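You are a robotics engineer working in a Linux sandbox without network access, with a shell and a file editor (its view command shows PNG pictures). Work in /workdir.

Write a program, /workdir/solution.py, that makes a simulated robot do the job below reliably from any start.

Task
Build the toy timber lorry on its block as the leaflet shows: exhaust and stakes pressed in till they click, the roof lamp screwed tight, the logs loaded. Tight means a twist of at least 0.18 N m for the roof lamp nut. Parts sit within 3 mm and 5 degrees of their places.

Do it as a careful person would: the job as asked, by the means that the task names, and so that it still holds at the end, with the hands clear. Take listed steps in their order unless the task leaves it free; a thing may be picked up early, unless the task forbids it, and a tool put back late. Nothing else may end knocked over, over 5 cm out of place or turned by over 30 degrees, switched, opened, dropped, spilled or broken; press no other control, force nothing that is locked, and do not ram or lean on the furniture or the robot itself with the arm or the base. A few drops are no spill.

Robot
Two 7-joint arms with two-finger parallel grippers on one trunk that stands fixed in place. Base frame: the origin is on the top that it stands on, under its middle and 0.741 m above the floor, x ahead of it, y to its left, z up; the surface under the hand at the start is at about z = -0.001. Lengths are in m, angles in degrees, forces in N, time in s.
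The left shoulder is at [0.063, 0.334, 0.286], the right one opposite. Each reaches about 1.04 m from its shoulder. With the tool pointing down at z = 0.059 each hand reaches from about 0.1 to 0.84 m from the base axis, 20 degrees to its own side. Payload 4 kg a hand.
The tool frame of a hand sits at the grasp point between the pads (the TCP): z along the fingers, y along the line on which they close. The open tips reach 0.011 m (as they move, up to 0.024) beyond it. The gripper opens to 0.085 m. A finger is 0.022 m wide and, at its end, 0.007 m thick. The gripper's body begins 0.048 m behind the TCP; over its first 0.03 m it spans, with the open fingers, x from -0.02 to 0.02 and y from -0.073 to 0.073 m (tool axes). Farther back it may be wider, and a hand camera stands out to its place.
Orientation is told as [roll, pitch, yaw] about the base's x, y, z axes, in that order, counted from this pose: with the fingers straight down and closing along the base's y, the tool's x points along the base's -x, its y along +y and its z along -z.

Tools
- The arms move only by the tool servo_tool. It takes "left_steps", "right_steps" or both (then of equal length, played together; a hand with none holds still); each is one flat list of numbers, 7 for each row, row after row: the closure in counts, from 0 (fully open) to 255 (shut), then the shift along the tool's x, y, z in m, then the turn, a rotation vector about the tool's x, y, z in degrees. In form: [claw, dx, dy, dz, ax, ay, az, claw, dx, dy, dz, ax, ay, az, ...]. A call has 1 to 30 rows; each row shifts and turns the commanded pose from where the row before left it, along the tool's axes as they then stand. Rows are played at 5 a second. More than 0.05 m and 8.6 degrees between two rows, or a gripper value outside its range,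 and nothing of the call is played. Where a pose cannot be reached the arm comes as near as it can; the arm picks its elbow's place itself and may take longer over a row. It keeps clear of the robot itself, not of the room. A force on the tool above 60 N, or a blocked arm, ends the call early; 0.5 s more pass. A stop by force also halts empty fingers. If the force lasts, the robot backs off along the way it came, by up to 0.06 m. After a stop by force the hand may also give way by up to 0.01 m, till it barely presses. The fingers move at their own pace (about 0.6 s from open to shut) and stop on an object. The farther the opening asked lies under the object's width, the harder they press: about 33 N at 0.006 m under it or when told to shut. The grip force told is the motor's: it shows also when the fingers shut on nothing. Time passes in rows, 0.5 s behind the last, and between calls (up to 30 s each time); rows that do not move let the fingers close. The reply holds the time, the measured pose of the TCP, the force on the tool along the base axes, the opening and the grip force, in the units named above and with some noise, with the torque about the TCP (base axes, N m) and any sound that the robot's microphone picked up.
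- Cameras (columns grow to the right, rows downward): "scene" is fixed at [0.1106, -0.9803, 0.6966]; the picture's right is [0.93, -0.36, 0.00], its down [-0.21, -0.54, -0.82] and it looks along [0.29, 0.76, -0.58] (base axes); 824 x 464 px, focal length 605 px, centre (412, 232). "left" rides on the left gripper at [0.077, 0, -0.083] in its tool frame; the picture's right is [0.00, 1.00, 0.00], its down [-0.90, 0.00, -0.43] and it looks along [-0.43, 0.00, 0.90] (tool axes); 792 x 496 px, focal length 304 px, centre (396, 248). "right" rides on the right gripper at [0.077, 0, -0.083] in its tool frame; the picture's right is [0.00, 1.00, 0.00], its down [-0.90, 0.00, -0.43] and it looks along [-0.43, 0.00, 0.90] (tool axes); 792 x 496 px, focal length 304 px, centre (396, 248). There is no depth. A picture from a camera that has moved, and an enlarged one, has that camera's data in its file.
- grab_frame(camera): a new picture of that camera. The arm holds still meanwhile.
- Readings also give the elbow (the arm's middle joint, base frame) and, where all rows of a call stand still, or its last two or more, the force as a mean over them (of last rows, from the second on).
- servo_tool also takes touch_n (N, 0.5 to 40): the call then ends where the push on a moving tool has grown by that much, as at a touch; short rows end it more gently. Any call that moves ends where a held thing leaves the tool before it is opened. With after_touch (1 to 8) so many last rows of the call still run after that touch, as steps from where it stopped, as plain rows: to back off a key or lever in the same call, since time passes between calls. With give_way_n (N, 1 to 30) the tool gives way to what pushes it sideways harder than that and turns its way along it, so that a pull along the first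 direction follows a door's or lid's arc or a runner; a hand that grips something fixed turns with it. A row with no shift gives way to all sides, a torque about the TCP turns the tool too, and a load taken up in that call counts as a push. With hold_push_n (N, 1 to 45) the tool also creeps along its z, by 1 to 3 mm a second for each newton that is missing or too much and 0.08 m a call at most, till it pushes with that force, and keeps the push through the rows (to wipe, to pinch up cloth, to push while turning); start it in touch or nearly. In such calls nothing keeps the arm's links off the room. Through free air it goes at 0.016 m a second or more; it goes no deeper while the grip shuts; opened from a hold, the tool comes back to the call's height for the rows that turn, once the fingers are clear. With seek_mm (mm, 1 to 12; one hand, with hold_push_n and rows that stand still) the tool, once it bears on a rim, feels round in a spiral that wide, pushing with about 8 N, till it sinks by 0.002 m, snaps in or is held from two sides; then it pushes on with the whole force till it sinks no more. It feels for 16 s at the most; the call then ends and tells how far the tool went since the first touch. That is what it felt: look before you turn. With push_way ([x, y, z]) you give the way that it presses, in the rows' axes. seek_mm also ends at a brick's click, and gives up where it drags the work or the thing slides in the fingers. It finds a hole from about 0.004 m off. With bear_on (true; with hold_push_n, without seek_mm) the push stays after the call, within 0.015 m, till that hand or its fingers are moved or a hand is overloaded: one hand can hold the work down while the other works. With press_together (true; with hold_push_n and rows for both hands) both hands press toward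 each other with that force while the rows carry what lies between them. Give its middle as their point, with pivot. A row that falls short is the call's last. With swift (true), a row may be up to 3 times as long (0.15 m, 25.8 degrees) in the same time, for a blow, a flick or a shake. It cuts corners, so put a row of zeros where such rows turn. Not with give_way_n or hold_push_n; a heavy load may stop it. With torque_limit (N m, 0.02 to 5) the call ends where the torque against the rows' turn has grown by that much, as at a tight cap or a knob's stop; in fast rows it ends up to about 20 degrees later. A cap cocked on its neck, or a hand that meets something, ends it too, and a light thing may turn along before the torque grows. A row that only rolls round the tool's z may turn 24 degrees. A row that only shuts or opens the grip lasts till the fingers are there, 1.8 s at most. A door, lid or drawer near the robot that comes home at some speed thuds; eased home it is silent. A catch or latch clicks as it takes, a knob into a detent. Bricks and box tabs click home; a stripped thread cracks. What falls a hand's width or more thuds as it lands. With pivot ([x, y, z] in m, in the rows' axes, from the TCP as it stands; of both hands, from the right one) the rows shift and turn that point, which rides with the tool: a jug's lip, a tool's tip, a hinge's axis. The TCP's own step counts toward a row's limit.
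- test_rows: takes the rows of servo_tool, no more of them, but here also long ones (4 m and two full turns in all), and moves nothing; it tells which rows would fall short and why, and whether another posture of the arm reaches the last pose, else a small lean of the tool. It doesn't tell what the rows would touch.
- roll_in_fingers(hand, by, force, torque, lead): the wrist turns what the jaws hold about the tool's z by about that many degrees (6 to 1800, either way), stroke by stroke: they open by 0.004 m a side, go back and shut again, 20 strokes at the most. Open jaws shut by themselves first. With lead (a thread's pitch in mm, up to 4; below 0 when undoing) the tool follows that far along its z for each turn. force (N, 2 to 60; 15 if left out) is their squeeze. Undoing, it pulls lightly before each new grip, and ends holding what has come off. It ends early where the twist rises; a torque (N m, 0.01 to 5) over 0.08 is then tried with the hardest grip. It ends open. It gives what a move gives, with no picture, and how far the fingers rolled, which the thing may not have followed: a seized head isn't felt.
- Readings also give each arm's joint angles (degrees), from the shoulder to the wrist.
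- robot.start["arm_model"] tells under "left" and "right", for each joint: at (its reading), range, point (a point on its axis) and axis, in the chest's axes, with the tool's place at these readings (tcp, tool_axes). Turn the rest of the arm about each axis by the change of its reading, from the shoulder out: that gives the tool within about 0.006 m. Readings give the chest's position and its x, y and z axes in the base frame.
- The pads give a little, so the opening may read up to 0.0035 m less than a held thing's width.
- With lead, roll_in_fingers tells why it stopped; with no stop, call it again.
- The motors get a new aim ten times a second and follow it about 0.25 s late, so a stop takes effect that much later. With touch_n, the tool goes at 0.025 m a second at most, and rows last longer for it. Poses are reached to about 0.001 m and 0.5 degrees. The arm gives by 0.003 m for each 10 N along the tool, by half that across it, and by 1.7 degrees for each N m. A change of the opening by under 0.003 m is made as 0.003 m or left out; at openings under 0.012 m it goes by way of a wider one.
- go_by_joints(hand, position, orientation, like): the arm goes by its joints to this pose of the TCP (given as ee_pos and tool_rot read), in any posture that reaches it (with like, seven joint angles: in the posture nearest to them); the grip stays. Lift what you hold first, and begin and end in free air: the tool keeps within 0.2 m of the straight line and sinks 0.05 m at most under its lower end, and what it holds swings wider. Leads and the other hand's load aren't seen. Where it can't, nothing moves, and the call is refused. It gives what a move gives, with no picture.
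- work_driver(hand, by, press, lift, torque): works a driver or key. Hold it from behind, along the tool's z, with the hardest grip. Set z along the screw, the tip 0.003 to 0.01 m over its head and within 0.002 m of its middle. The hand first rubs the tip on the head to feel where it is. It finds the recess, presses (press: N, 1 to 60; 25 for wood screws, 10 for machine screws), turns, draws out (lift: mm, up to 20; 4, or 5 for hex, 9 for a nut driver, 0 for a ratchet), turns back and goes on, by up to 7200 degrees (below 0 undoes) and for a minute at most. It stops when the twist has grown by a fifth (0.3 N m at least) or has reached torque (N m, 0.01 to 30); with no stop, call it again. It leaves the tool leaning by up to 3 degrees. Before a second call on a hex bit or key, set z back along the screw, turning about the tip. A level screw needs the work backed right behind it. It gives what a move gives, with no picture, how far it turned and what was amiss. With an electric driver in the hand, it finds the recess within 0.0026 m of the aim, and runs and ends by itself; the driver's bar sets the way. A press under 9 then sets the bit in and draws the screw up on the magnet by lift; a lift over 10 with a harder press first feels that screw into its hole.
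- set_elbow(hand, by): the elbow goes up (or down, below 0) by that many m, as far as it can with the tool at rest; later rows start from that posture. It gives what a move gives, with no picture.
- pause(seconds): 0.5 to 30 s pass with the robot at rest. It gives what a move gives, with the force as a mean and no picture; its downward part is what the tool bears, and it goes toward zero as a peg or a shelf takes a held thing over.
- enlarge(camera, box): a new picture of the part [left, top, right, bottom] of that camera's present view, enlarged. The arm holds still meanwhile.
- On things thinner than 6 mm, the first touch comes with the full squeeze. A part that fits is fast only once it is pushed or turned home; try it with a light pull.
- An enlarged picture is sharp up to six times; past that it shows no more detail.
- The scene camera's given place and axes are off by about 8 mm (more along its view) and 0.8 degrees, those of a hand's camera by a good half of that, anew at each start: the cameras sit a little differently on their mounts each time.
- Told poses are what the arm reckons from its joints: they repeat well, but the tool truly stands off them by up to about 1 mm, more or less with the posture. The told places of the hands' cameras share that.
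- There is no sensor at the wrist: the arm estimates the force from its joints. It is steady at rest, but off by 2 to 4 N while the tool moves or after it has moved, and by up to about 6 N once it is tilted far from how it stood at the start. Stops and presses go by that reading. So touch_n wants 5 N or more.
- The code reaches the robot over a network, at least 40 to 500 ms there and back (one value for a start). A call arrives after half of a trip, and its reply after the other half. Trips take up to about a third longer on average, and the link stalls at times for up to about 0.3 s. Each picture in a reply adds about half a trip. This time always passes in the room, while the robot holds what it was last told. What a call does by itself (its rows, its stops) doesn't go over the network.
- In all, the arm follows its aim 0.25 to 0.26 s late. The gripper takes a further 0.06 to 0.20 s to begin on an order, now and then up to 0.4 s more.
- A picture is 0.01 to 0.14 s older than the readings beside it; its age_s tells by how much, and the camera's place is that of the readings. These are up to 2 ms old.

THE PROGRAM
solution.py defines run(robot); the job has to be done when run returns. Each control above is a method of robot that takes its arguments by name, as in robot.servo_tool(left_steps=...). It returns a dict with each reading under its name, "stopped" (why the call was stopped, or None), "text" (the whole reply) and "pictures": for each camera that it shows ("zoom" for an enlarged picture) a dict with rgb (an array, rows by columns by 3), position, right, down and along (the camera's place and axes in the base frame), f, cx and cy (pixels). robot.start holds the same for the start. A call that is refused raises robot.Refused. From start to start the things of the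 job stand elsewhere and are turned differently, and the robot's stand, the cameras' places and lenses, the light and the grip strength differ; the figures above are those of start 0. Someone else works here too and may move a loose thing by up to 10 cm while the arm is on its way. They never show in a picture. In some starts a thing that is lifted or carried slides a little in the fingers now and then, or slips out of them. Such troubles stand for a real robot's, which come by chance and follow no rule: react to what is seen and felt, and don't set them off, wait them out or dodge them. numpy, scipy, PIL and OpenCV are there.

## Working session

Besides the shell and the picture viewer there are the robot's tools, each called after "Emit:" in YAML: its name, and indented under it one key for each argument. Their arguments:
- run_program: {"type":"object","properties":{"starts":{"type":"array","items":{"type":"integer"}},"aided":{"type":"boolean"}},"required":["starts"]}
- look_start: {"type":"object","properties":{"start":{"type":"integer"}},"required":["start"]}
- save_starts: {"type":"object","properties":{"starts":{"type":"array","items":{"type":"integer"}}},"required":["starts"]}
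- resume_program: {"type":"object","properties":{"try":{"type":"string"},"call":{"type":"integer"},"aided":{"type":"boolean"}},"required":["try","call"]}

Start 0 reads:
clock: 0.0
left_ee_pos: [0.4597, -0.0164, 0.3619]
left_tool_rot: [-0.1, 0.0, 0.0]
left_contact_force: [0.0, 0.0, 0.0]
left_ft_torque: [0.0, 0.0, 0.0]
left_width: 0.0853
left_grip_force: 0.0
left_joint angles: [36.7, 31.2, -8.3, 54.6, 4.2, 94.5, 136.5]
left_elbow: [0.237, 0.2049, 0.6461]
right_ee_pos: [0.4855, -0.5204, 0.2804]
right_tool_rot: [0.0, 0.0, 0.0]
right_contact_force: [0.0, 0.0, 0.0]
right_ft_torque: [0.0, 0.0, 0.0]
right_width: 0.0853
right_grip_force: 0.0
right_joint angles: [2.9, 25.9, 42.1, 83.7, -17.5, 77.0, -139.7]
right_elbow: [0.248, -0.3269, 0.6621]
chest position: [-0.0002, -0.0001, 0.2859]
chest axes: [[1.0, -0.0001, 0.0], [0.0001, 1.0, 0.0], [0.0, 0.0, 1.0]]
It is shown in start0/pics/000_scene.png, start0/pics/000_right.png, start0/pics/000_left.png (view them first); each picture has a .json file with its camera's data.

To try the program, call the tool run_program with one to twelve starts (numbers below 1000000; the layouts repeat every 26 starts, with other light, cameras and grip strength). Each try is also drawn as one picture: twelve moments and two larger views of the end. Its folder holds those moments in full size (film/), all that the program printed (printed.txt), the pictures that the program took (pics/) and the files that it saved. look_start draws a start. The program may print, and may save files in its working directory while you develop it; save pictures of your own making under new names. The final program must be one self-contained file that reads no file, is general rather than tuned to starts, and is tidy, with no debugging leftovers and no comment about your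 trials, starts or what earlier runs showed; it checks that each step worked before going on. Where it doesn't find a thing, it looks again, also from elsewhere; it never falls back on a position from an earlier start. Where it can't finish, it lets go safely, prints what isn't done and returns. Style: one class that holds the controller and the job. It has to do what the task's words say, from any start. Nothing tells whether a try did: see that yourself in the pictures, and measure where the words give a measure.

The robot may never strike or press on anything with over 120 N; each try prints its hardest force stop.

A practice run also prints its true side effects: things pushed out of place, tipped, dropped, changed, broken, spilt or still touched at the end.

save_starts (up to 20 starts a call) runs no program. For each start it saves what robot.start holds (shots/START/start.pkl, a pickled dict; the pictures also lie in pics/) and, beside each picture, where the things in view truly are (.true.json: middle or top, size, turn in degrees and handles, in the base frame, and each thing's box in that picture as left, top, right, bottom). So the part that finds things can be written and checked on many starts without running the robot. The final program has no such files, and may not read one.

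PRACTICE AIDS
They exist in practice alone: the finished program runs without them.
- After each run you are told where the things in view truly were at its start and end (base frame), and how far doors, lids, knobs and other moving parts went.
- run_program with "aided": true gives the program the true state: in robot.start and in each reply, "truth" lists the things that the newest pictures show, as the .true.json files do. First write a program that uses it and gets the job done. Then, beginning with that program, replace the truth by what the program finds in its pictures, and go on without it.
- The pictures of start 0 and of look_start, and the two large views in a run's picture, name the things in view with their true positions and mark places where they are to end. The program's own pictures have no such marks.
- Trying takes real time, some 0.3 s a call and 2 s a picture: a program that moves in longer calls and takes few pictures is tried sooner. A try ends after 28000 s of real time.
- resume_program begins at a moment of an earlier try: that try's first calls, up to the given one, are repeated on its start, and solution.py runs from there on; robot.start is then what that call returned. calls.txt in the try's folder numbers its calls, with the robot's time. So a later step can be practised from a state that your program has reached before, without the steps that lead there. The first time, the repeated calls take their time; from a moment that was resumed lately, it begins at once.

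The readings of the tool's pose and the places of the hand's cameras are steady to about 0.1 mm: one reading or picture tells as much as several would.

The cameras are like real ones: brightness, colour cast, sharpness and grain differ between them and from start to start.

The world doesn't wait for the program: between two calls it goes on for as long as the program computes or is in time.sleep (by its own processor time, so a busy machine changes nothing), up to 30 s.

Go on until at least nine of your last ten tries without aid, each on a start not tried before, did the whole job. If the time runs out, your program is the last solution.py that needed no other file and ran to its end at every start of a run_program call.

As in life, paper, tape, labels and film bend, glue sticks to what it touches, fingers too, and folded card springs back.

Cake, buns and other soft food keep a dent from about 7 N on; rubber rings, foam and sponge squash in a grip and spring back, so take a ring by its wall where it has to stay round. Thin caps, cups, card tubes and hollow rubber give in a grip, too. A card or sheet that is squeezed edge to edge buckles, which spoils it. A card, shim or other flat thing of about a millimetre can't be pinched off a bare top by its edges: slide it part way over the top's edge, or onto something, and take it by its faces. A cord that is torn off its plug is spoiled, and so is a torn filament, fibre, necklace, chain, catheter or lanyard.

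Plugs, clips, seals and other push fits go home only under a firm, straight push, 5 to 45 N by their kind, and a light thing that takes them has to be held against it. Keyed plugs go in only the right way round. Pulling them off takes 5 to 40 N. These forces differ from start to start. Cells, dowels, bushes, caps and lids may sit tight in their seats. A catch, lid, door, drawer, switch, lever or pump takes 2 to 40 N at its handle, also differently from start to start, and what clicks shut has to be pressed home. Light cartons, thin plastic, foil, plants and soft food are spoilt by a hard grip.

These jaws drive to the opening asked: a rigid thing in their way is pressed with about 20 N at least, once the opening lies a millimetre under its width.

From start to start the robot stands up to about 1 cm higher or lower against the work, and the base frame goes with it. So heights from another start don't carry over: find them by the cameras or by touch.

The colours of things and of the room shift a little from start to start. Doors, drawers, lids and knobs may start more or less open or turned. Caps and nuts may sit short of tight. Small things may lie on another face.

```bash
cd /workdir; ls -laR . | head -50; cat start0/pics/*.json; nproc; free -g; python3 -V
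```

```text
.:
total 16
drwxr-xr-x  4 agent agent 4096 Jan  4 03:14 .
drwxr-xr-x 22 root  root  4096 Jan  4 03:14 ..
drwxr-xr-x  2 agent agent 4096 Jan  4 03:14 pics
drwxr-xr-x  3 agent agent 4096 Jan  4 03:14 start0

./pics:
total 8
drwxr-xr-x 2 agent agent 4096 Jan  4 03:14 .
drwxr-xr-x 4 agent agent 4096 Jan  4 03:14 ..

./start0:
total 12
drwxr-xr-x 3 agent agent 4096 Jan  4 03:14 .
drwxr-xr-x 4 agent agent 4096 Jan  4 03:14 ..
drwxr-xr-x 2 agent agent 4096 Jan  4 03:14 pics

./start0/pics:
total 1536
drwxr-xr-x 2 agent agent   4096 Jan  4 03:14 .
drwxr-xr-x 3 agent agent   4096 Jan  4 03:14 ..
-rw-r--r-- 1 agent agent    198 Jan  1  1970 000_left.json
-rw-r--r-- 1 agent agent 497130 Jan  1  1970 000_left.png
-rw-r--r-- 1 agent agent    198 Jan  1  1970 000_right.json
-rw-r--r-- 1 agent agent 465035 Jan  1  1970 000_right.png
-rw-r--r-- 1 agent agent    199 Jan  1  1970 000_scene.json
-rw-r--r-- 1 agent agent 583131 Jan  1  1970 000_scene.png
{"position": [0.3829, -0.0163, 0.4456], "right": [-0.0013, 1.0, -0.0032], "down": [0.9031, 0.0026, 0.4296], "along": [0.4296, -0.0024, -0.9031], "f": 304.4, "cx": 396.0, "cy": 248.0, "age_s": 0.104}{"position": [0.4099, -0.5197, 0.3626], "right": [-0.0009, 1.0, -0.0022], "down": [0.9028, 0.0018, 0.4299], "along": [0.4299, -0.0016, -0.9028], "f": 304.4, "cx": 396.0, "cy": 248.0, "age_s": 0.118}{"position": [0.1106, -0.9803, 0.6966], "right": [0.9342, -0.3568, 0.0], "down": [-0.2061, -0.5396, -0.8163], "along": [0.2912, 0.7626, -0.5777], "f": 605.3, "cx": 412.0, "cy": 232.0, "age_s": 0.107}2
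               total        used        free      shared  buff/cache   available
Mem:               3           0           3           0           0           3
Swap:              0           0           0
Python 3.13.15
```

View /workdir/start0/pics/000_scene.png

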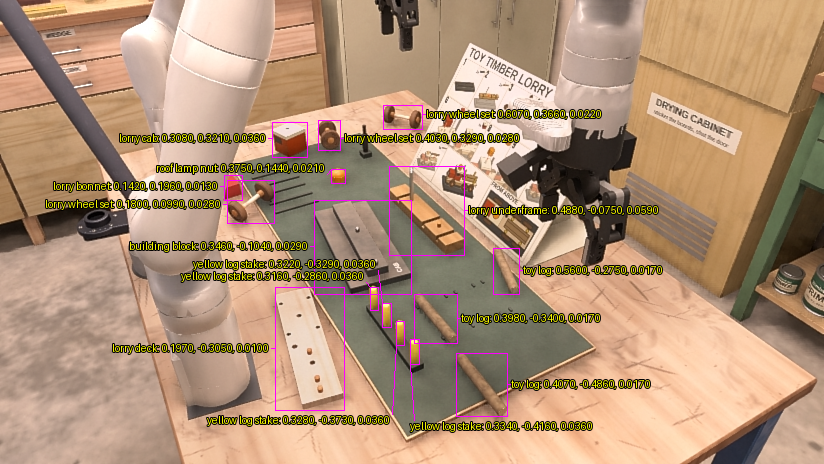

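View /workdir/start0/pics/000_right.png

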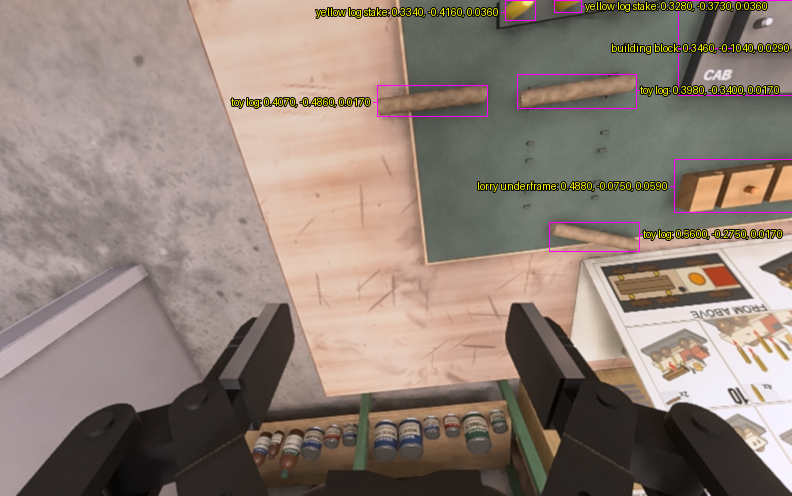

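View /workdir/start0/pics/000_left.png

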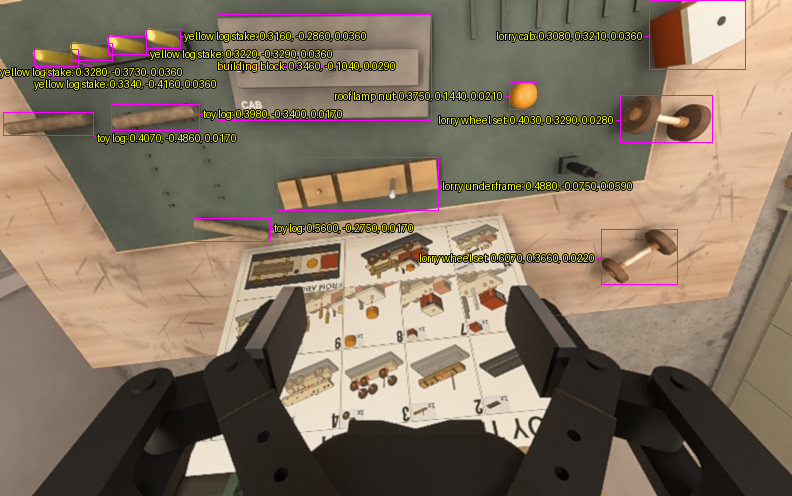

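Emit:
save_starts:
  starts: [0,1,2,3,4,5,6,7,8,9,10,11,12]

```text
shots/0: start.pkl, pics/000_scene.true.json, pics/000_right.true.json, pics/000_left.true.json
shots/1: start.pkl, pics/000_scene.true.json, pics/000_right.true.json, pics/000_left.true.json
shots/2: start.pkl, pics/000_scene.true.json, pics/000_right.true.json, pics/000_left.true.json
shots/3: start.pkl, pics/000_scene.true.json, pics/000_right.true.json, pics/000_left.true.json
shots/4: start.pkl, pics/000_scene.true.json, pics/000_right.true.json, pics/000_left.true.json
shots/5: start.pkl, pics/000_scene.true.json, pics/000_right.true.json, pics/000_left.true.json
shots/6: start.pkl, pics/000_scene.true.json, pics/000_right.true.json, pics/000_left.true.json
shots/7: start.pkl, pics/000_scene.true.json, pics/000_right.true.json, pics/000_left.true.json
shots/8: start.pkl, pics/000_scene.true.json, pics/000_right.true.json, pics/000_left.true.json
shots/9: start.pkl, pics/000_scene.true.json, pics/000_right.true.json, pics/000_left.true.json
shots/10: start.pkl, pics/000_scene.true.json, pics/000_right.true.json, pics/000_left.true.json
shots/11: start.pkl, pics/000_scene.true.json, pics/000_right.true.json, pics/000_left.true.json
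shots/12: start.pkl, pics/000_scene.true.json, pics/000_right.true.json, pics/000_left.true.json
```

```bash
cd /workdir; ls -R shots | head -40; cat shots/0/pics/*scene*.true.json; python3 -c "
import pickle
d=pickle.load(open('shots/0/start.pkl','rb'))
for k,v in d.items():
    if k!='pictures': print(k, v)
"; pip list 2>/dev/null; which gcc g++ cc
```

```text
shots:
0
1
10
11
12
2
3
4
5
6
7
8
9

shots/0:
pics
start.pkl

shots/0/pics:
000_left.json
000_left.png
000_left.true.json
000_right.json
000_right.png
000_right.true.json
000_scene.json
000_scene.png
000_scene.true.json

shots/1:
pics
start.pkl

shots/1/pics:
000_left.json
000_left.png
000_left.true.json
000_right.json
000_right.png
{"time_s": 0.0, "things": [{"name": "building block", "centre": [0.346, -0.104, 0.029], "size": [0.25, 0.11, 0.039], "yaw": 91.0, "tilt": 0, "foot_top_z": [0.009, 0.048], "box": [314, 200, 411, 294]}, {"name": "lorry underframe", "centre": [0.488, -0.075, 0.059], "size": [0.224, 0.04, 0.099], "yaw": -82.0, "tilt": 0, "foot_top_z": [0.009, 0.108], "box": [389, 166, 464, 255]}, {"name": "lorry wheel set", "centre": [0.607, 0.366, 0.022], "size": [0.046, 0.09, 0.046], "yaw": 43.0, "tilt": 79, "foot_top_z": [-0.005, 0.049], "box": [383, 105, 422, 129]}, {"name": "lorry wheel set", "centre": [0.18, 0.099, 0.028], "size": [0.046, 0.09, 0.046], "yaw": -56.0, "tilt": 8, "foot_top_z": [-0.001, 0.056], "box": [227, 180, 274, 223]}, {"name": "lorry wheel set", "centre": [0.403, 0.329, 0.028], "size": [0.046, 0.09, 0.046], "yaw": -8.0, "tilt": 8, "foot_top_z": [-0.001, 0.056], "box": [318, 120, 340, 150]}, {"name": "lorry deck", "centre": [0.197, -0.305, 0.01], "size": [0.24, 0.058, 0.021], "yaw": 88.0, "tilt": 0, "foot_top_z": [-0.001, 0.02], "box": [275, 287, 344, 410]}, {"name": "lorry bonnet",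 "centre": [0.142, 0.196, 0.013], "size": [0.045, 0.044, 0.028], "yaw": -77.0, "tilt": 0, "foot_top_z": [-0.001, 0.027], "box": [224, 175, 242, 200]}, {"name": "lorry cab", "centre": [0.308, 0.321, 0.036], "size": [0.053, 0.057, 0.054], "yaw": -63.0, "tilt": 0, "foot_top_z": [0.009, 0.063], "box": [272, 122, 307, 157]}, {"name": "toy log", "centre": [0.398, -0.34, 0.017], "size": [0.11, 0.016, 0.016], "yaw": -82.0, "tilt": 3, "foot_top_z": [0.009, 0.026], "box": [414, 294, 457, 343]}, {"name": "toy log", "centre": [0.56, -0.275, 0.017], "size": [0.11, 0.016, 0.016], "yaw": 78.0, "tilt": 11, "foot_top_z": [0.008, 0.027], "box": [493, 248, 519, 294]}, {"name": "toy log", "centre": [0.407, -0.486, 0.017], "size": [0.11, 0.016, 0.016], "yaw": -83.0, "tilt": 11, "foot_top_z": [0.008, 0.027], "box": [456, 353, 507, 416]}, {"name": "roof lamp nut", "centre": [0.375, 0.144, 0.021], "size": [0.03, 0.03, 0.024], "yaw": -66.0, "tilt": 0, "foot_top_z": [0.009, 0.033], "box": [331, 169, 345, 183]}, {"name": "yellow log stake", "centre": [0.316, -0.286, 0.036], "size": [0.012, 0.012, 0.05], "yaw": -82.0, "tilt": 0, "foot_top_z": [0.011, 0.061], "box": [370, 287, 378, 310]}, {"name": "yellow log stake", "centre": [0.322, -0.329, 0.036], "size": [0.012, 0.012, 0.05], "yaw": -82.0, "tilt": 0, "foot_top_z": [0.011, 0.061], "box": [382, 303, 391, 327]}, {"name": "yellow log stake", "centre": [0.328, -0.373, 0.036], "size": [0.012, 0.012, 0.05], "yaw": -82.0, "tilt": 0, "foot_top_z": [0.011, 0.061], "box": [396, 321, 404, 345]}, {"name": "yellow log stake", "centre": [0.334, -0.416, 0.036], "size": [0.012, 0.012, 0.05], "yaw": -82.0, "tilt": 0, "foot_top_z": [0.011, 0.061], "box": [410, 339, 419, 364]}]}stopped None
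text clock: 0.0
left_ee_pos: [0.4597, -0.0164, 0.3619]
left_tool_rot: [-0.1, 0.0, 0.0]
left_contact_force: [0.0, 0.0, 0.0]
left_ft_torque: [0.0, 0.0, 0.0]
left_width: 0.0853
left_grip_force: 0.0
left_joint angles: [36.7, 31.2, -8.3, 54.6, 4.2, 94.5, 136.5]
left_elbow: [0.237, 0.2049, 0.6461]
right_ee_pos: [0.4855, -0.5204, 0.2804]
right_tool_rot: [0.0, 0.0, 0.0]
right_contact_force: [0.0, 0.0, 0.0]
right_ft_torque: [0.0, 0.0, 0.0]
right_width: 0.0853
right_grip_force: 0.0
right_joint angles: [2.9, 25.9, 42.1, 83.7, -17.5, 77.0, -139.7]
right_elbow: [0.248, -0.3269, 0.6621]
chest position: [-0.0002, -0.0001, 0.2859]
chest axes: [[1.0, -0.0001, 0.0], [0.0001, 1.0, 0.0], [0.0, 0.0, 1.0]]
clock 0.0
left_ee_pos [0.4597, -0.0164, 0.3619]
left_tool_rot [-0.1, 0.0, 0.0]
left_contact_force [0.0, 0.0, 0.0]
left_ft_torque [0.0, 0.0, 0.0]
left_width 0.0853
left_grip_force 0.0
left_joint angles [36.7, 31.2, -8.3, 54.6, 4.2, 94.5, 136.5]
left_elbow [0.237, 0.2049, 0.6461]
right_ee_pos [0.4855, -0.5204, 0.2804]
right_tool_rot [0.0, 0.0, 0.0]
right_contact_force [0.0, 0.0, 0.0]
right_ft_torque [0.0, 0.0, 0.0]
right_width 0.0853
right_grip_force 0.0
right_joint angles [2.9, 25.9, 42.1, 83.7, -17.5, 77.0, -139.7]
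right_elbow [0.248, -0.3269, 0.6621]
chest position [-0.0002, -0.0001, 0.2859]
chest axes [[1.0, -0.0001, 0.0], [0.0001, 1.0, 0.0], [0.0, 0.0, 1.0]]
arm_model {'left': {'at': [36.73, 31.17, -8.3, 54.57, 4.24, 94.48, 136.48], 'range': [[-175.0, 175.0], [-126.0, 126.0], [-175.0, 175.0], [2.0, 145.0], [-175.0, 175.0], [-117.0, 117.0], [-175.0, 175.0]], 'point': [[0.06, 0.33, -0.1283], [0.0632, 0.3343, 0.0], [0.1543, 0.2743, 0.1801], [0.2371, 0.2046, 0.3605], [0.3834, 0.057, 0.3774], [0.4599, -0.0158, 0.3858], [0.4597, -0.0162, 0.2183]], 'axis': [[0.0, 0.0, -1.0], [0.598, 0.8015, 0.0], [0.4148, -0.3095, 0.8557], [0.6908, 0.7192, -0.0747], [0.723, -0.6863, 0.0787], [0.6885, 0.7252, -0.0011], [-0.0004, -0.0011, -1.0]], 'slides': [False, False, False, False, False, False, False], 'tcp': [0.4597, -0.0163, 0.0763], 'tool_axes': [[-1.0, -0.0002, 0.0004], [-0.0002, 1.0, -0.0011], [-0.0004, -0.0011, -1.0]]}, 'right': {'at': [2.93, 25.9, 42.15, 83.75, -17.51, 77.03, -139.74], 'range': [[-175.0, 175.0], [-126.0, 126.0], [-175.0, 175.0], [2.0, 145.0], [-175.0, 175.0], [-117.0, 117.0], [-175.0, 175.0]], 'point': [[0.06, -0.33, -0.1283], [0.0603, -0.3354, 0.0], [0.1524, -0.337, 0.1893], [0.2478, -0.3274, 0.3767], [0.4064, -0.4538, 0.3281], [0.4853, -0.5204, 0.3044], [0.4855, -0.5202, 0.1369]], 'axis': [[0.0, 0.0, 1.0], [-0.0511, 0.9987, 0.0], [-0.4363, -0.0223, -0.8995], [0.5649, 0.7713, -0.2931], [-0.7437, 0.6298, 0.224], [0.6463, 0.7631, 0.0001], [-0.0003, 0.0001, 1.0]], 'slides': [False, False, False, False, False, False, False], 'tcp': [0.4855, -0.5203, -0.0051], 'tool_axes': [[-1.0, 0.0, -0.0003], [0.0, 1.0, -0.0001], [0.0003, -0.0001, -1.0]]}}which: no gcc in (/usr/local/sbin:/usr/local/bin:/usr/sbin:/usr/bin:/sbin:/bin)
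which: no g++ in (/usr/local/sbin:/usr/local/bin:/usr/sbin:/usr/bin:/sbin:/bin)
which: no cc in (/usr/local/sbin:/usr/local/bin:/usr/sbin:/usr/bin:/sbin:/bin)
```

```bash
cd /workdir; python3 -c "
import numpy, scipy, cv2, PIL; print(numpy.__version__, scipy.__version__, cv2.__version__, PIL.__version__)
import pkgutil; print([m.name for m in pkgutil.iter_modules() if 'site-packages' in str(m.module_finder)])
"
mkdir -p dev; cat > dev/mont.py <<'E'
import sys, cv2, numpy as np
out=sys.argv[1]; cols=int(sys.argv[2]); sc=float(sys.argv[3]); fs=sys.argv[4:]
ims=[cv2.imread(f) for f in fs]
ims=[cv2.resize(i,None,fx=sc,fy=sc,interpolation=cv2.INTER_AREA if sc<1 else cv2.INTER_CUBIC) for i in ims]
h=max(i.shape[0] for i in ims); w=max(i.shape[1] for i in ims)
rows=(len(ims)+cols-1)//cols
M=np.zeros((rows*h,cols*w,3),np.uint8)
for k,i in enumerate(ims):
    i=i.copy(); cv2.putText(i,fs[k][-28:],(3,12),0,0.4,(255,0,0),1)
    M[k//cols*h:k//cols*h+i.shape[0],k%cols*w:k%cols*w+i.shape[1]]=i
cv2.imwrite(out,M)
E
python3 dev/mont.py dev/m.png 2 1 shots/{0,1,2,3,4,5}/pics/000_scene.png
python3 dev/mont.py dev/m2.png 2 1 shots/{6,7,8,9,10,11}/pics/000_scene.png
```

```text
2.3.5 1.16.1 4.12.0 12.3.0
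['OpenGL', 'PIL', 'absl', 'etils', 'fsspec', 'glfw', 'importlib_resources', 'mujoco', 'numpy', 'scipy', 'typing_extensions', 'zipp']
```

View /workdir/dev/m.png

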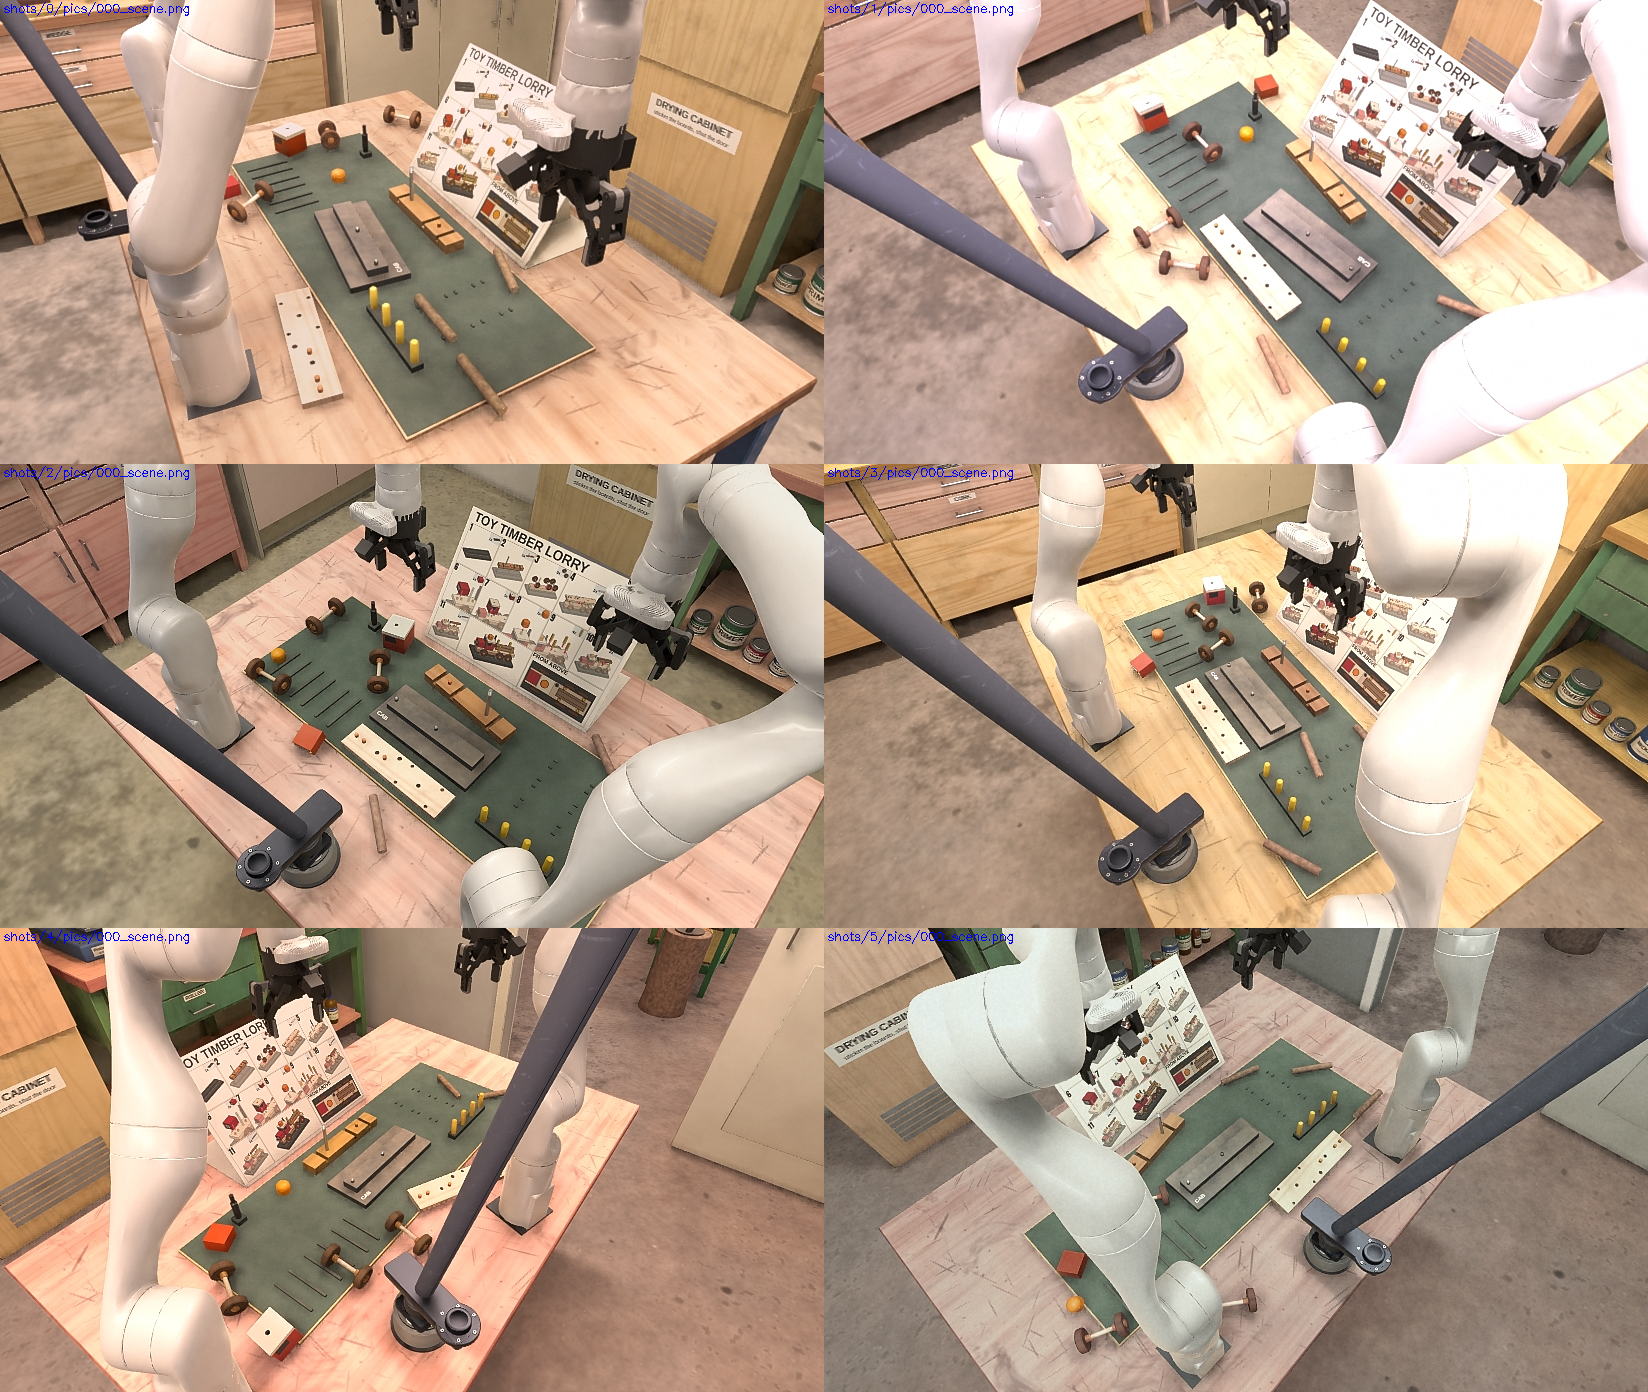

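View /workdir/dev/m2.png

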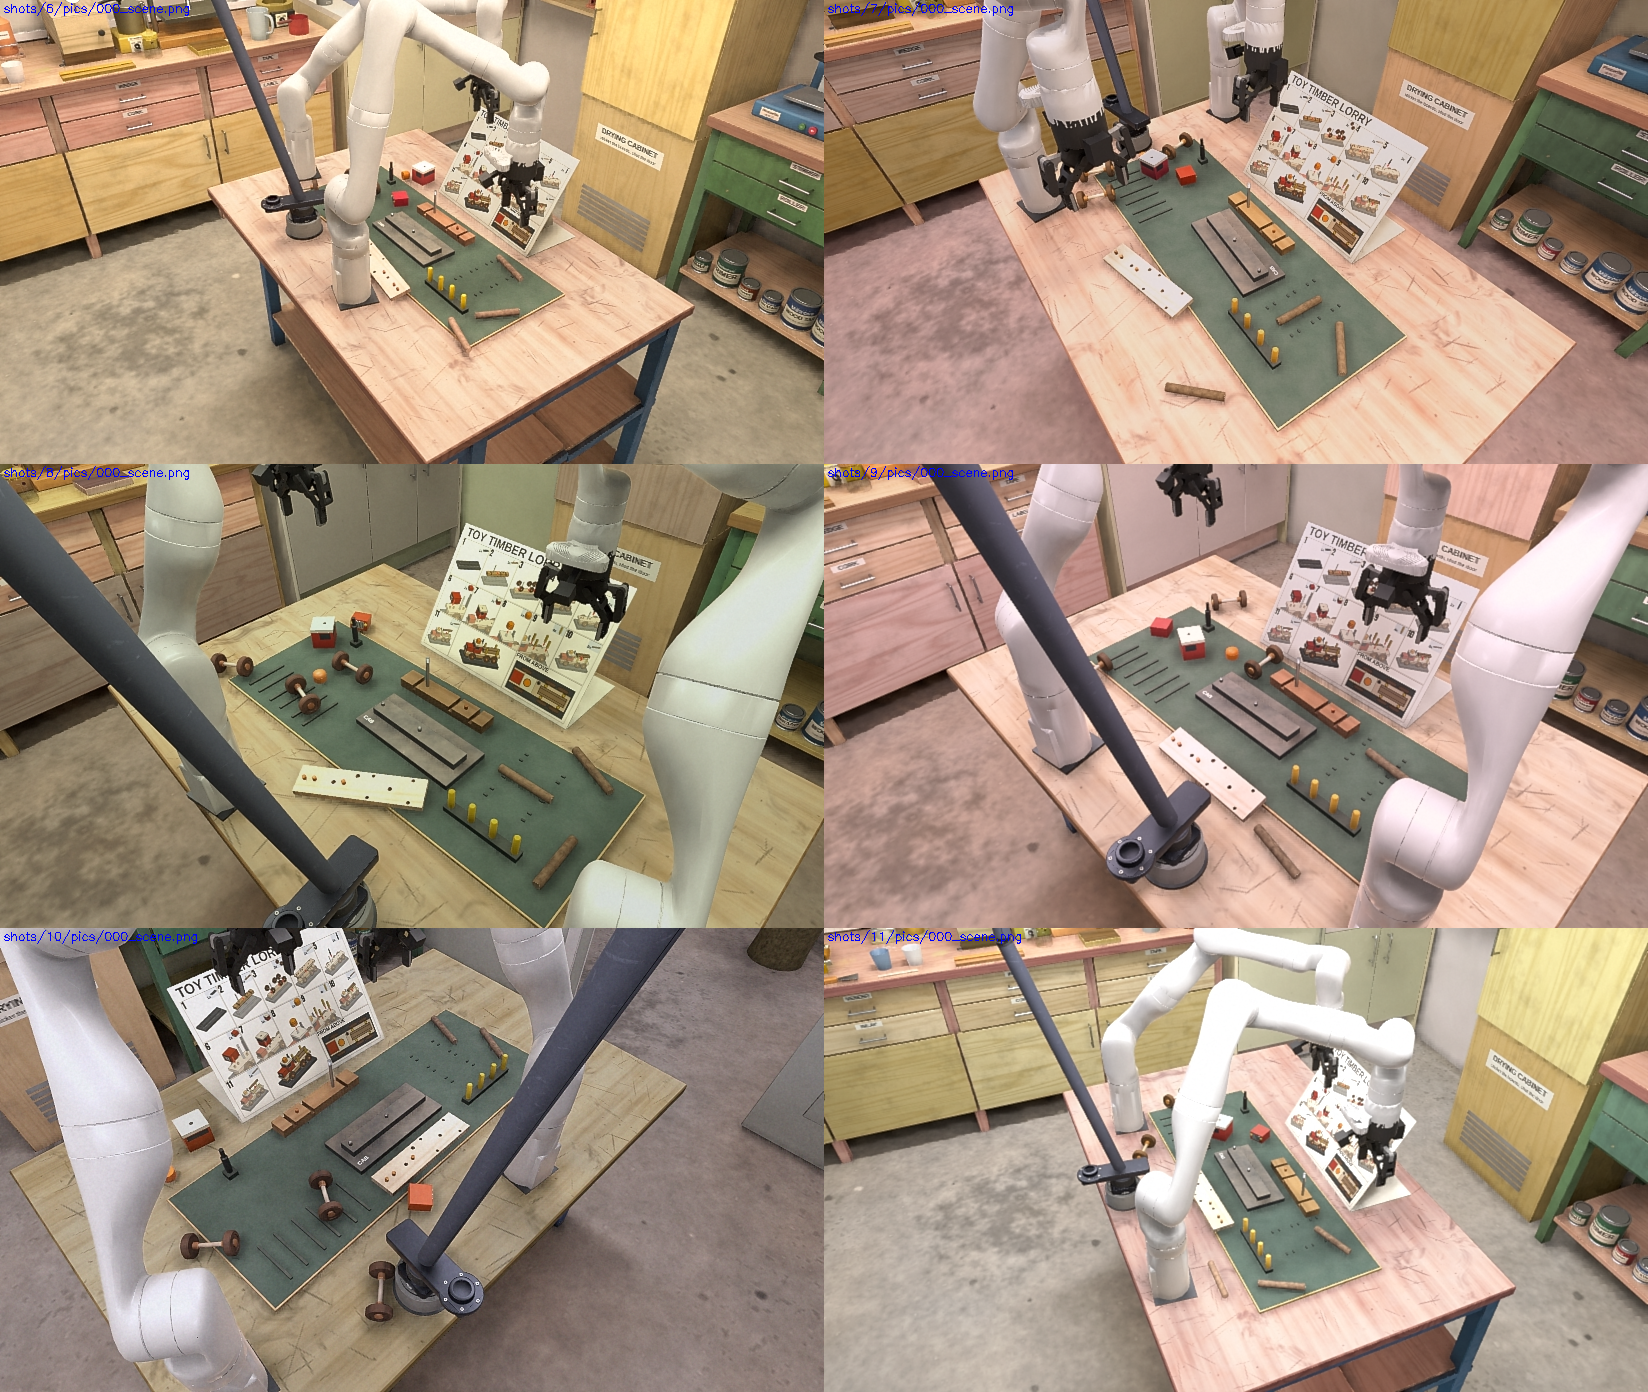

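Emit:
save_starts:
  starts: [13,14,15,16,17,18,19,20,21,22,23,24,25,26,27,52]

```text
shots/13: start.pkl, pics/000_scene.true.json, pics/000_right.true.json, pics/000_left.true.json
shots/14: start.pkl, pics/000_scene.true.json, pics/000_right.true.json, pics/000_left.true.json
shots/15: start.pkl, pics/000_scene.true.json, pics/000_right.true.json, pics/000_left.true.json
shots/16: start.pkl, pics/000_scene.true.json, pics/000_right.true.json, pics/000_left.true.json
shots/17: start.pkl, pics/000_scene.true.json, pics/000_right.true.json, pics/000_left.true.json
shots/18: start.pkl, pics/000_scene.true.json, pics/000_right.true.json, pics/000_left.true.json
shots/19: start.pkl, pics/000_scene.true.json, pics/000_right.true.json, pics/000_left.true.json
shots/20: start.pkl, pics/000_scene.true.json, pics/000_right.true.json, pics/000_left.true.json
shots/21: start.pkl, pics/000_scene.true.json, pics/000_right.true.json, pics/000_left.true.json
shots/22: start.pkl, pics/000_scene.true.json, pics/000_right.true.json, pics/000_left.true.json
shots/23: start.pkl, pics/000_scene.true.json, pics/000_right.true.json, pics/000_left.true.json
shots/24: start.pkl, pics/000_scene.true.json, pics/000_right.true.json, pics/000_left.true.json
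shots/25: start.pkl, pics/000_scene.true.json, pics/000_right.true.json, pics/000_left.true.json
shots/26: start.pkl, pics/000_scene.true.json, pics/000_right.true.json, pics/000_left.true.json
shots/27: start.pkl, pics/000_scene.true.json, pics/000_right.true.json, pics/000_left.true.json
shots/52: start.pkl, pics/000_scene.true.json, pics/000_right.true.json, pics/000_left.true.json
```

```bash
cd /workdir; cat > dev/lay.py <<'E'
import json,glob,pickle,sys
for s in map(int,sys.argv[1:]):
    seen={}
    for f in sorted(glob.glob(f'shots/{s}/pics/*.true.json')):
        for t in json.load(open(f))['things']:
            seen[(t['name'],tuple(t['centre']))]=t
    d=pickle.load(open(f'shots/{s}/start.pkl','rb'))
    print('== start',s,'L',d['left_ee_pos'],d['left_tool_rot'],'R',d['right_ee_pos'],d['right_tool_rot'],'chest',d['chest position'],'scene',[round(float(x),2) for x in d['pictures']['scene']['position']])
    for k in sorted(seen):
        t=seen[k]; print('  ',t['name'],t['centre'],t['size'],t['yaw'],t['tilt'],t['foot_top_z'],{a:b for a,b in t.items() if a not in('name','centre','size','yaw','tilt','foot_top_z','box')} or '')
E
python3 dev/lay.py 0 1 7 26
```

```text
== start 0 L [0.4597, -0.0164, 0.3619] [-0.1, 0.0, 0.0] R [0.4855, -0.5204, 0.2804] [0.0, 0.0, 0.0] chest [-0.0002, -0.0001, 0.2859] scene [0.11, -0.98, 0.7]
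   building block [0.346, -0.104, 0.029] [0.25, 0.11, 0.039] 91.0 0 [0.009, 0.048] 
   lorry bonnet [0.142, 0.196, 0.013] [0.045, 0.044, 0.028] -77.0 0 [-0.001, 0.027] 
   lorry cab [0.308, 0.321, 0.036] [0.053, 0.057, 0.054] -63.0 0 [0.009, 0.063] 
   lorry deck [0.197, -0.305, 0.01] [0.24, 0.058, 0.021] 88.0 0 [-0.001, 0.02] 
   lorry underframe [0.488, -0.075, 0.059] [0.224, 0.04, 0.099] -82.0 0 [0.009, 0.108] 
   lorry wheel set [0.18, 0.099, 0.028] [0.046, 0.09, 0.046] -56.0 8 [-0.001, 0.056] 
   lorry wheel set [0.403, 0.329, 0.028] [0.046, 0.09, 0.046] -8.0 8 [-0.001, 0.056] 
   lorry wheel set [0.607, 0.366, 0.022] [0.046, 0.09, 0.046] 43.0 79 [-0.005, 0.049] 
   roof lamp nut [0.375, 0.144, 0.021] [0.03, 0.03, 0.024] -66.0 0 [0.009, 0.033] 
   toy log [0.398, -0.34, 0.017] [0.11, 0.016, 0.016] -82.0 3 [0.009, 0.026] 
   toy log [0.407, -0.486, 0.017] [0.11, 0.016, 0.016] -83.0 11 [0.008, 0.027] 
   toy log [0.56, -0.275, 0.017] [0.11, 0.016, 0.016] 78.0 11 [0.008, 0.027] 
   yellow log stake [0.316, -0.286, 0.036] [0.012, 0.012, 0.05] -82.0 0 [0.011, 0.061] 
   yellow log stake [0.322, -0.329, 0.036] [0.012, 0.012, 0.05] -82.0 0 [0.011, 0.061] 
   yellow log stake [0.328, -0.373, 0.036] [0.012, 0.012, 0.05] -82.0 0 [0.011, 0.061] 
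   yellow log stake [0.334, -0.416, 0.036] [0.012, 0.012, 0.05] -82.0 0 [0.011, 0.061] 
== start 1 L [0.416, 0.196, 0.3513] [0.0, 0.0, 0.0] R [0.4946, -0.2255, 0.3006] [0.0, 0.0, -0.1] chest [-0.0, -0.0, 0.2859] scene [-0.12, -0.36, 0.97]
   building block [0.375, -0.015, 0.022] [0.25, 0.11, 0.039] 92.0 0 [0.003, 0.042] 
   lorry bonnet [0.616, 0.347, 0.007] [0.045, 0.044, 0.028] -111.0 0 [-0.007, 0.021] 
   lorry cab [0.358, 0.448, 0.028] [0.053, 0.057, 0.054] 76.0 19 [-0.007, 0.063] 
   lorry deck [0.256, 0.028, 0.013] [0.24, 0.058, 0.021] -97.0 0 [0.003, 0.024] 
   lorry underframe [0.507, 0.066, 0.052] [0.224, 0.04, 0.099] -101.0 0 [0.003, 0.102] 
   lorry wheel set [0.167, 0.107, 0.016] [0.046, 0.09, 0.046] 38.0 0 [-0.007, 0.039] 
   lorry wheel set [0.185, 0.208, 0.016] [0.046, 0.09, 0.046] -96.0 0 [-0.007, 0.039] 
   lorry wheel set [0.386, 0.308, 0.026] [0.046, 0.09, 0.046] -6.0 21 [-0.004, 0.056] 
   roof lamp nut [0.478, 0.268, 0.015] [0.03, 0.03, 0.024] -139.0 0 [0.003, 0.027] 
   toy log [0.157, -0.138, 0.001] [0.11, 0.016, 0.016] 70.0 0 [-0.007, 0.009] 
   toy log [0.361, -0.369, 0.011] [0.11, 0.016, 0.016] 33.0 11 [0.001, 0.021] 
   toy log [0.48, -0.309, 0.011] [0.11, 0.016, 0.016] 113.0 11 [0.001, 0.021] 
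   yellow log stake [0.247, -0.29, 0.03] [0.012, 0.012, 0.05] -97.0 0 [0.005, 0.055] 
   yellow log stake [0.252, -0.247, 0.03] [0.012, 0.012, 0.05] -97.0 0 [0.005, 0.055] 
   yellow log stake [0.257, -0.203, 0.03] [0.012, 0.012, 0.05] -97.0 0 [0.005, 0.055] 
   yellow log stake [0.262, -0.159, 0.03] [0.012, 0.012, 0.05] -97.0 0 [0.005, 0.055] 
== start 7 L [0.4562, 0.059, 0.2808] [0.0, 0.0, 0.1] R [0.4911, -0.3602, 0.3176] [0.0, -0.1, 0.1] chest [-0.0001, 0.0001, 0.2858] scene [1.03, -0.59, 0.77]
   building block [0.539, -0.094, 0.023] [0.25, 0.11, 0.039] 166.0 0 [0.004, 0.043] 
   exhaust stack [0.225, 0.082, 0.044] [0.014, 0.014, 0.076] -10.0 0 [0.006, 0.082] 
   lorry bonnet [0.253, -0.004, 0.018] [0.045, 0.044, 0.028] -112.0 0 [0.004, 0.032] 
   lorry cab [0.168, -0.047, 0.031] [0.053, 0.057, 0.054] 99.0 0 [0.004, 0.058] 
   lorry deck [0.461, -0.295, 0.01] [0.24, 0.058, 0.021] 3.0 6 [-0.006, 0.026] 
   lorry underframe [0.517, 0.011, 0.053] [0.224, 0.04, 0.099] -10.0 0 [0.004, 0.103] 
   lorry wheel set [0.072, -0.173, 0.022] [0.046, 0.09, 0.046] -37.0 17 [-0.012, 0.055] 
   lorry wheel set [0.139, 0.061, 0.027] [0.046, 0.09, 0.046] 10.0 15 [-0.001, 0.055] 
   lorry wheel set [0.163, -0.23, 0.022] [0.046, 0.09, 0.046] -32.0 8 [-0.006, 0.051] 
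   toy log [0.731, -0.386, 0.002] [0.11, 0.016, 0.016] -144.0 154 [-0.009, 0.013] 
   toy log [0.753, -0.12, 0.012] [0.11, 0.016, 0.016] 78.0 11 [0.002, 0.022] 
   toy log [0.865, -0.129, 0.012] [0.11, 0.016, 0.016] -51.0 11 [0.002, 0.022] 
   yellow log stake [0.663, -0.219, 0.031] [0.012, 0.012, 0.05] -10.0 0 [0.006, 0.056] 
   yellow log stake [0.707, -0.227, 0.031] [0.012, 0.012, 0.05] -10.0 0 [0.006, 0.056] 
   yellow log stake [0.75, -0.235, 0.031] [0.012, 0.012, 0.05] -10.0 0 [0.006, 0.056] 
   yellow log stake [0.793, -0.243, 0.031] [0.012, 0.012, 0.05] -10.0 0 [0.006, 0.056] 
== start 26 L [0.4591, -0.0191, 0.3622] [-0.1, 0.0, 0.0] R [0.4354, -0.4511, 0.3279] [0.0, 0.0, 0.0] chest [-0.0001, -0.0002, 0.2857] scene [0.15, -1.04, 0.59]
   building block [0.346, -0.104, 0.029] [0.25, 0.11, 0.039] 91.0 0 [0.009, 0.048] 
   lorry bonnet [0.142, 0.196, 0.013] [0.045, 0.044, 0.028] -77.0 0 [-0.001, 0.027] 
   lorry cab [0.308, 0.321, 0.036] [0.053, 0.057, 0.054] -63.0 0 [0.009, 0.063] 
   lorry deck [0.197, -0.305, 0.01] [0.24, 0.058, 0.021] 88.0 0 [-0.001, 0.02] 
   lorry underframe [0.488, -0.075, 0.059] [0.224, 0.04, 0.099] -82.0 0 [0.009, 0.108] 
   lorry wheel set [0.18, 0.099, 0.028] [0.046, 0.09, 0.046] -56.0 8 [-0.001, 0.056] 
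   lorry wheel set [0.403, 0.329, 0.028] [0.046, 0.09, 0.046] -8.0 8 [-0.001, 0.056] 
   lorry wheel set [0.607, 0.366, 0.022] [0.046, 0.09, 0.046] 43.0 79 [-0.005, 0.049] 
   roof lamp nut [0.375, 0.144, 0.021] [0.03, 0.03, 0.024] -66.0 0 [0.009, 0.033] 
   toy log [0.398, -0.34, 0.017] [0.11, 0.016, 0.016] -82.0 3 [0.009, 0.026] 
   toy log [0.407, -0.486, 0.017] [0.11, 0.016, 0.016] -83.0 11 [0.008, 0.027] 
   toy log [0.56, -0.275, 0.017] [0.11, 0.016, 0.016] 78.0 11 [0.008, 0.027] 
   yellow log stake [0.316, -0.286, 0.036] [0.012, 0.012, 0.05] -82.0 0 [0.011, 0.061] 
   yellow log stake [0.322, -0.329, 0.036] [0.012, 0.012, 0.05] -82.0 0 [0.011, 0.061] 
   yellow log stake [0.328, -0.373, 0.036] [0.012, 0.012, 0.05] -82.0 0 [0.011, 0.061] 
   yellow log stake [0.334, -0.416, 0.036] [0.012, 0.012, 0.05] -82.0 0 [0.011, 0.061] 
```

```bash
cd /workdir; cat > dev/laymap.py <<'E'
import json,glob,pickle,sys,cv2,numpy as np
S=330
tiles=[]
col={'building block':(90,90,90),'lorry bonnet':(0,0,255),'lorry cab':(0,0,150),'lorry deck':(150,200,200),'lorry underframe':(0,120,220),'lorry wheel set':(20,60,110),'roof lamp nut':(0,160,255),'toy log':(60,120,60),'yellow log stake':(0,220,220),'exhaust stack':(0,0,0)}
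for s in range(26):
    seen={}
    for s2 in (s,s+26,s+52):
      for f in sorted(glob.glob(f'shots/{s2}/pics/*.true.json')):
        for t in json.load(open(f))['things']:
            seen[(t['name'],tuple(t['centre']))]=t
    im=np.full((370,460,3),255,np.uint8)
    P=lambda x,y:(int(230-y*S),int(330-x*S))
    for y in(.33,-.33): cv2.circle(im,P(.06,y),int(.046*S),(200,200,200),-1)
    cv2.circle(im,P(0,0),3,(0,0,0),-1)
    for t in seen.values():
        c=t['centre'];a=np.radians(t['yaw']);u=np.array([np.cos(a),np.sin(a)])*t['size'][0]/2;v=np.array([-np.sin(a),np.cos(a)])*t['size'][1]/2
        pts=np.array([P(*(np.array(c[:2])+i*u+j*v)) for i,j in((1,1),(1,-1),(-1,-1),(-1,1))])
        cv2.fillPoly(im,[pts],col.get(t['name'],(255,0,255)))
        if t['name'] in('building block','lorry deck','lorry underframe'): cv2.circle(im,P(*(np.array(c[:2])+u)),3,(255,0,0),-1)
    cv2.putText(im,f'{s} n={len(seen)}',(5,15),0,.5,(0,0,0),1);cv2.rectangle(im,(0,0),(459,369),(0,0,0))
    tiles.append(im)
    b=[t for t in seen.values() if t['name']=='building block'][0]
    print(s,b['centre'],b['yaw'],[(t['name'][-5:],t['tilt']) for t in seen.values() if t['tilt']>0 and 'log' not in t['name'] and 'wheel' not in t['name']], {t['name'][-6:]:t['size'] for t in seen.values()} if s in(0,7,13) else '')
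tiles+=[np.zeros_like(tiles[0])]*2
cv2.imwrite('dev/m.png',np.vstack([np.hstack(tiles[i*4:i*4+4]) for i in range(4)]))
cv2.imwrite('dev/m2.png',np.vstack([np.hstack(tiles[i*4:i*4+4]) for i in range(4,7)]))
E
python3 dev/laymap.py; cat shots/*/pics/*.true.json | grep -o '"name": "[^"]*", "centre": [^]]*], "size": [^]]*]' | sed 's/"centre": [^]]*], //' | sort | uniq -c
```

```text
0 [0.346, -0.104, 0.029] 91.0 [] {' block': [0.25, 0.11, 0.039], 'rframe': [0.224, 0.04, 0.099], 'el set': [0.046, 0.09, 0.046], 'y deck': [0.24, 0.058, 0.021], 'bonnet': [0.045, 0.044, 0.028], 'ry cab': [0.053, 0.057, 0.054], 'oy log': [0.11, 0.016, 0.016], 'mp nut': [0.03, 0.03, 0.024], ' stake': [0.012, 0.012, 0.05]}
1 [0.375, -0.015, 0.022] 92.0 [('y cab', 19), ('y cab', 19)] 
2 [0.329, -0.007, 0.023] -92.0 [('onnet', 16)] 
3 [0.355, 0.157, 0.024] -101.0 [('onnet', 14)] 
4 [0.351, -0.181, 0.024] -75.0 [(' deck', 6), ('y cab', 15)] 
5 [0.313, 0.008, 0.029] -90.0 [(' deck', 13), ('p nut', 27)] 
6 [0.28, -0.163, 0.025] -73.0 [(' deck', 12), ('p nut', 90)] 
7 [0.539, -0.094, 0.023] 166.0 [(' deck', 6)] {' block': [0.25, 0.11, 0.039], 'rframe': [0.224, 0.04, 0.099], 'el set': [0.046, 0.09, 0.046], 'y deck': [0.24, 0.058, 0.021], 'bonnet': [0.045, 0.044, 0.028], 'ry cab': [0.053, 0.057, 0.054], 'oy log': [0.11, 0.016, 0.016], ' stake': [0.012, 0.012, 0.05], ' stack': [0.014, 0.014, 0.076]}
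8 [0.358, 0.108, 0.026] -100.0 [(' deck', 6), ('onnet', 11)] 
9 [0.349, 0.085, 0.022] -100.0 [(' deck', 12)] 
10 [0.325, -0.176, 0.029] -83.0 [('onnet', 10), ('p nut', 180)] 
11 [0.344, -0.025, 0.028] -83.0 [] 
12 [0.344, -0.009, 0.028] 83.0 [(' deck', 6)] 
13 [0.33, -0.088, 0.025] -82.0 [('onnet', 13)] {' block': [0.25, 0.11, 0.039], 'rframe': [0.224, 0.04, 0.099], 'el set': [0.046, 0.09, 0.046], 'y deck': [0.24, 0.058, 0.021], 'bonnet': [0.045, 0.044, 0.028], 'ry cab': [0.053, 0.057, 0.054], 'oy log': [0.11, 0.016, 0.016], 'mp nut': [0.03, 0.03, 0.024], ' stake': [0.012, 0.012, 0.05]}
14 [0.353, -0.103, 0.023] -82.0 [] 
15 [0.323, 0.039, 0.023] -84.0 [(' deck', 5)] 
16 [0.34, -0.074, 0.026] -90.0 [(' deck', 7), ('onnet', 15)] 
17 [0.342, -0.035, 0.023] -95.0 [] 
18 [0.331, 0.023, 0.025] -89.0 [] 
19 [0.363, 0.13, 0.027] -104.0 [('onnet', 15)] 
20 [0.357, 0.161, 0.025] -100.0 [] 
21 [0.352, -0.133, 0.021] -78.0 [] 
22 [0.314, -0.008, 0.024] -84.0 [(' deck', 9), ('onnet', 21)] 
23 [0.323, 0.054, 0.024] -94.0 [('onnet', 15), ('y cab', 13)] 
24 [0.332, 0.032, 0.022] -91.0 [] 
25 [0.339, -0.033, 0.029] -102.0 [] 
     87 "name": "building block", "size": [0.25, 0.11, 0.039]
     27 "name": "exhaust stack", "size": [0.014, 0.014, 0.076]
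     87 "name": "lorry bonnet", "size": [0.045, 0.044, 0.028]
     87 "name": "lorry cab", "size": [0.053, 0.057, 0.054]
     87 "name": "lorry deck", "size": [0.24, 0.058, 0.021]
     87 "name": "lorry underframe", "size": [0.224, 0.04, 0.099]
    249 "name": "lorry wheel set", "size": [0.046, 0.09, 0.046]
     81 "name": "roof lamp nut", "size": [0.03, 0.03, 0.024]
      3 "name": "timber lorry leaflet", "size": [0.42, 0.193, 0.265]
    252 "name": "toy log", "size": [0.11, 0.016, 0.016]
    345 "name": "yellow log stake", "size": [0.012, 0.012, 0.05]
```

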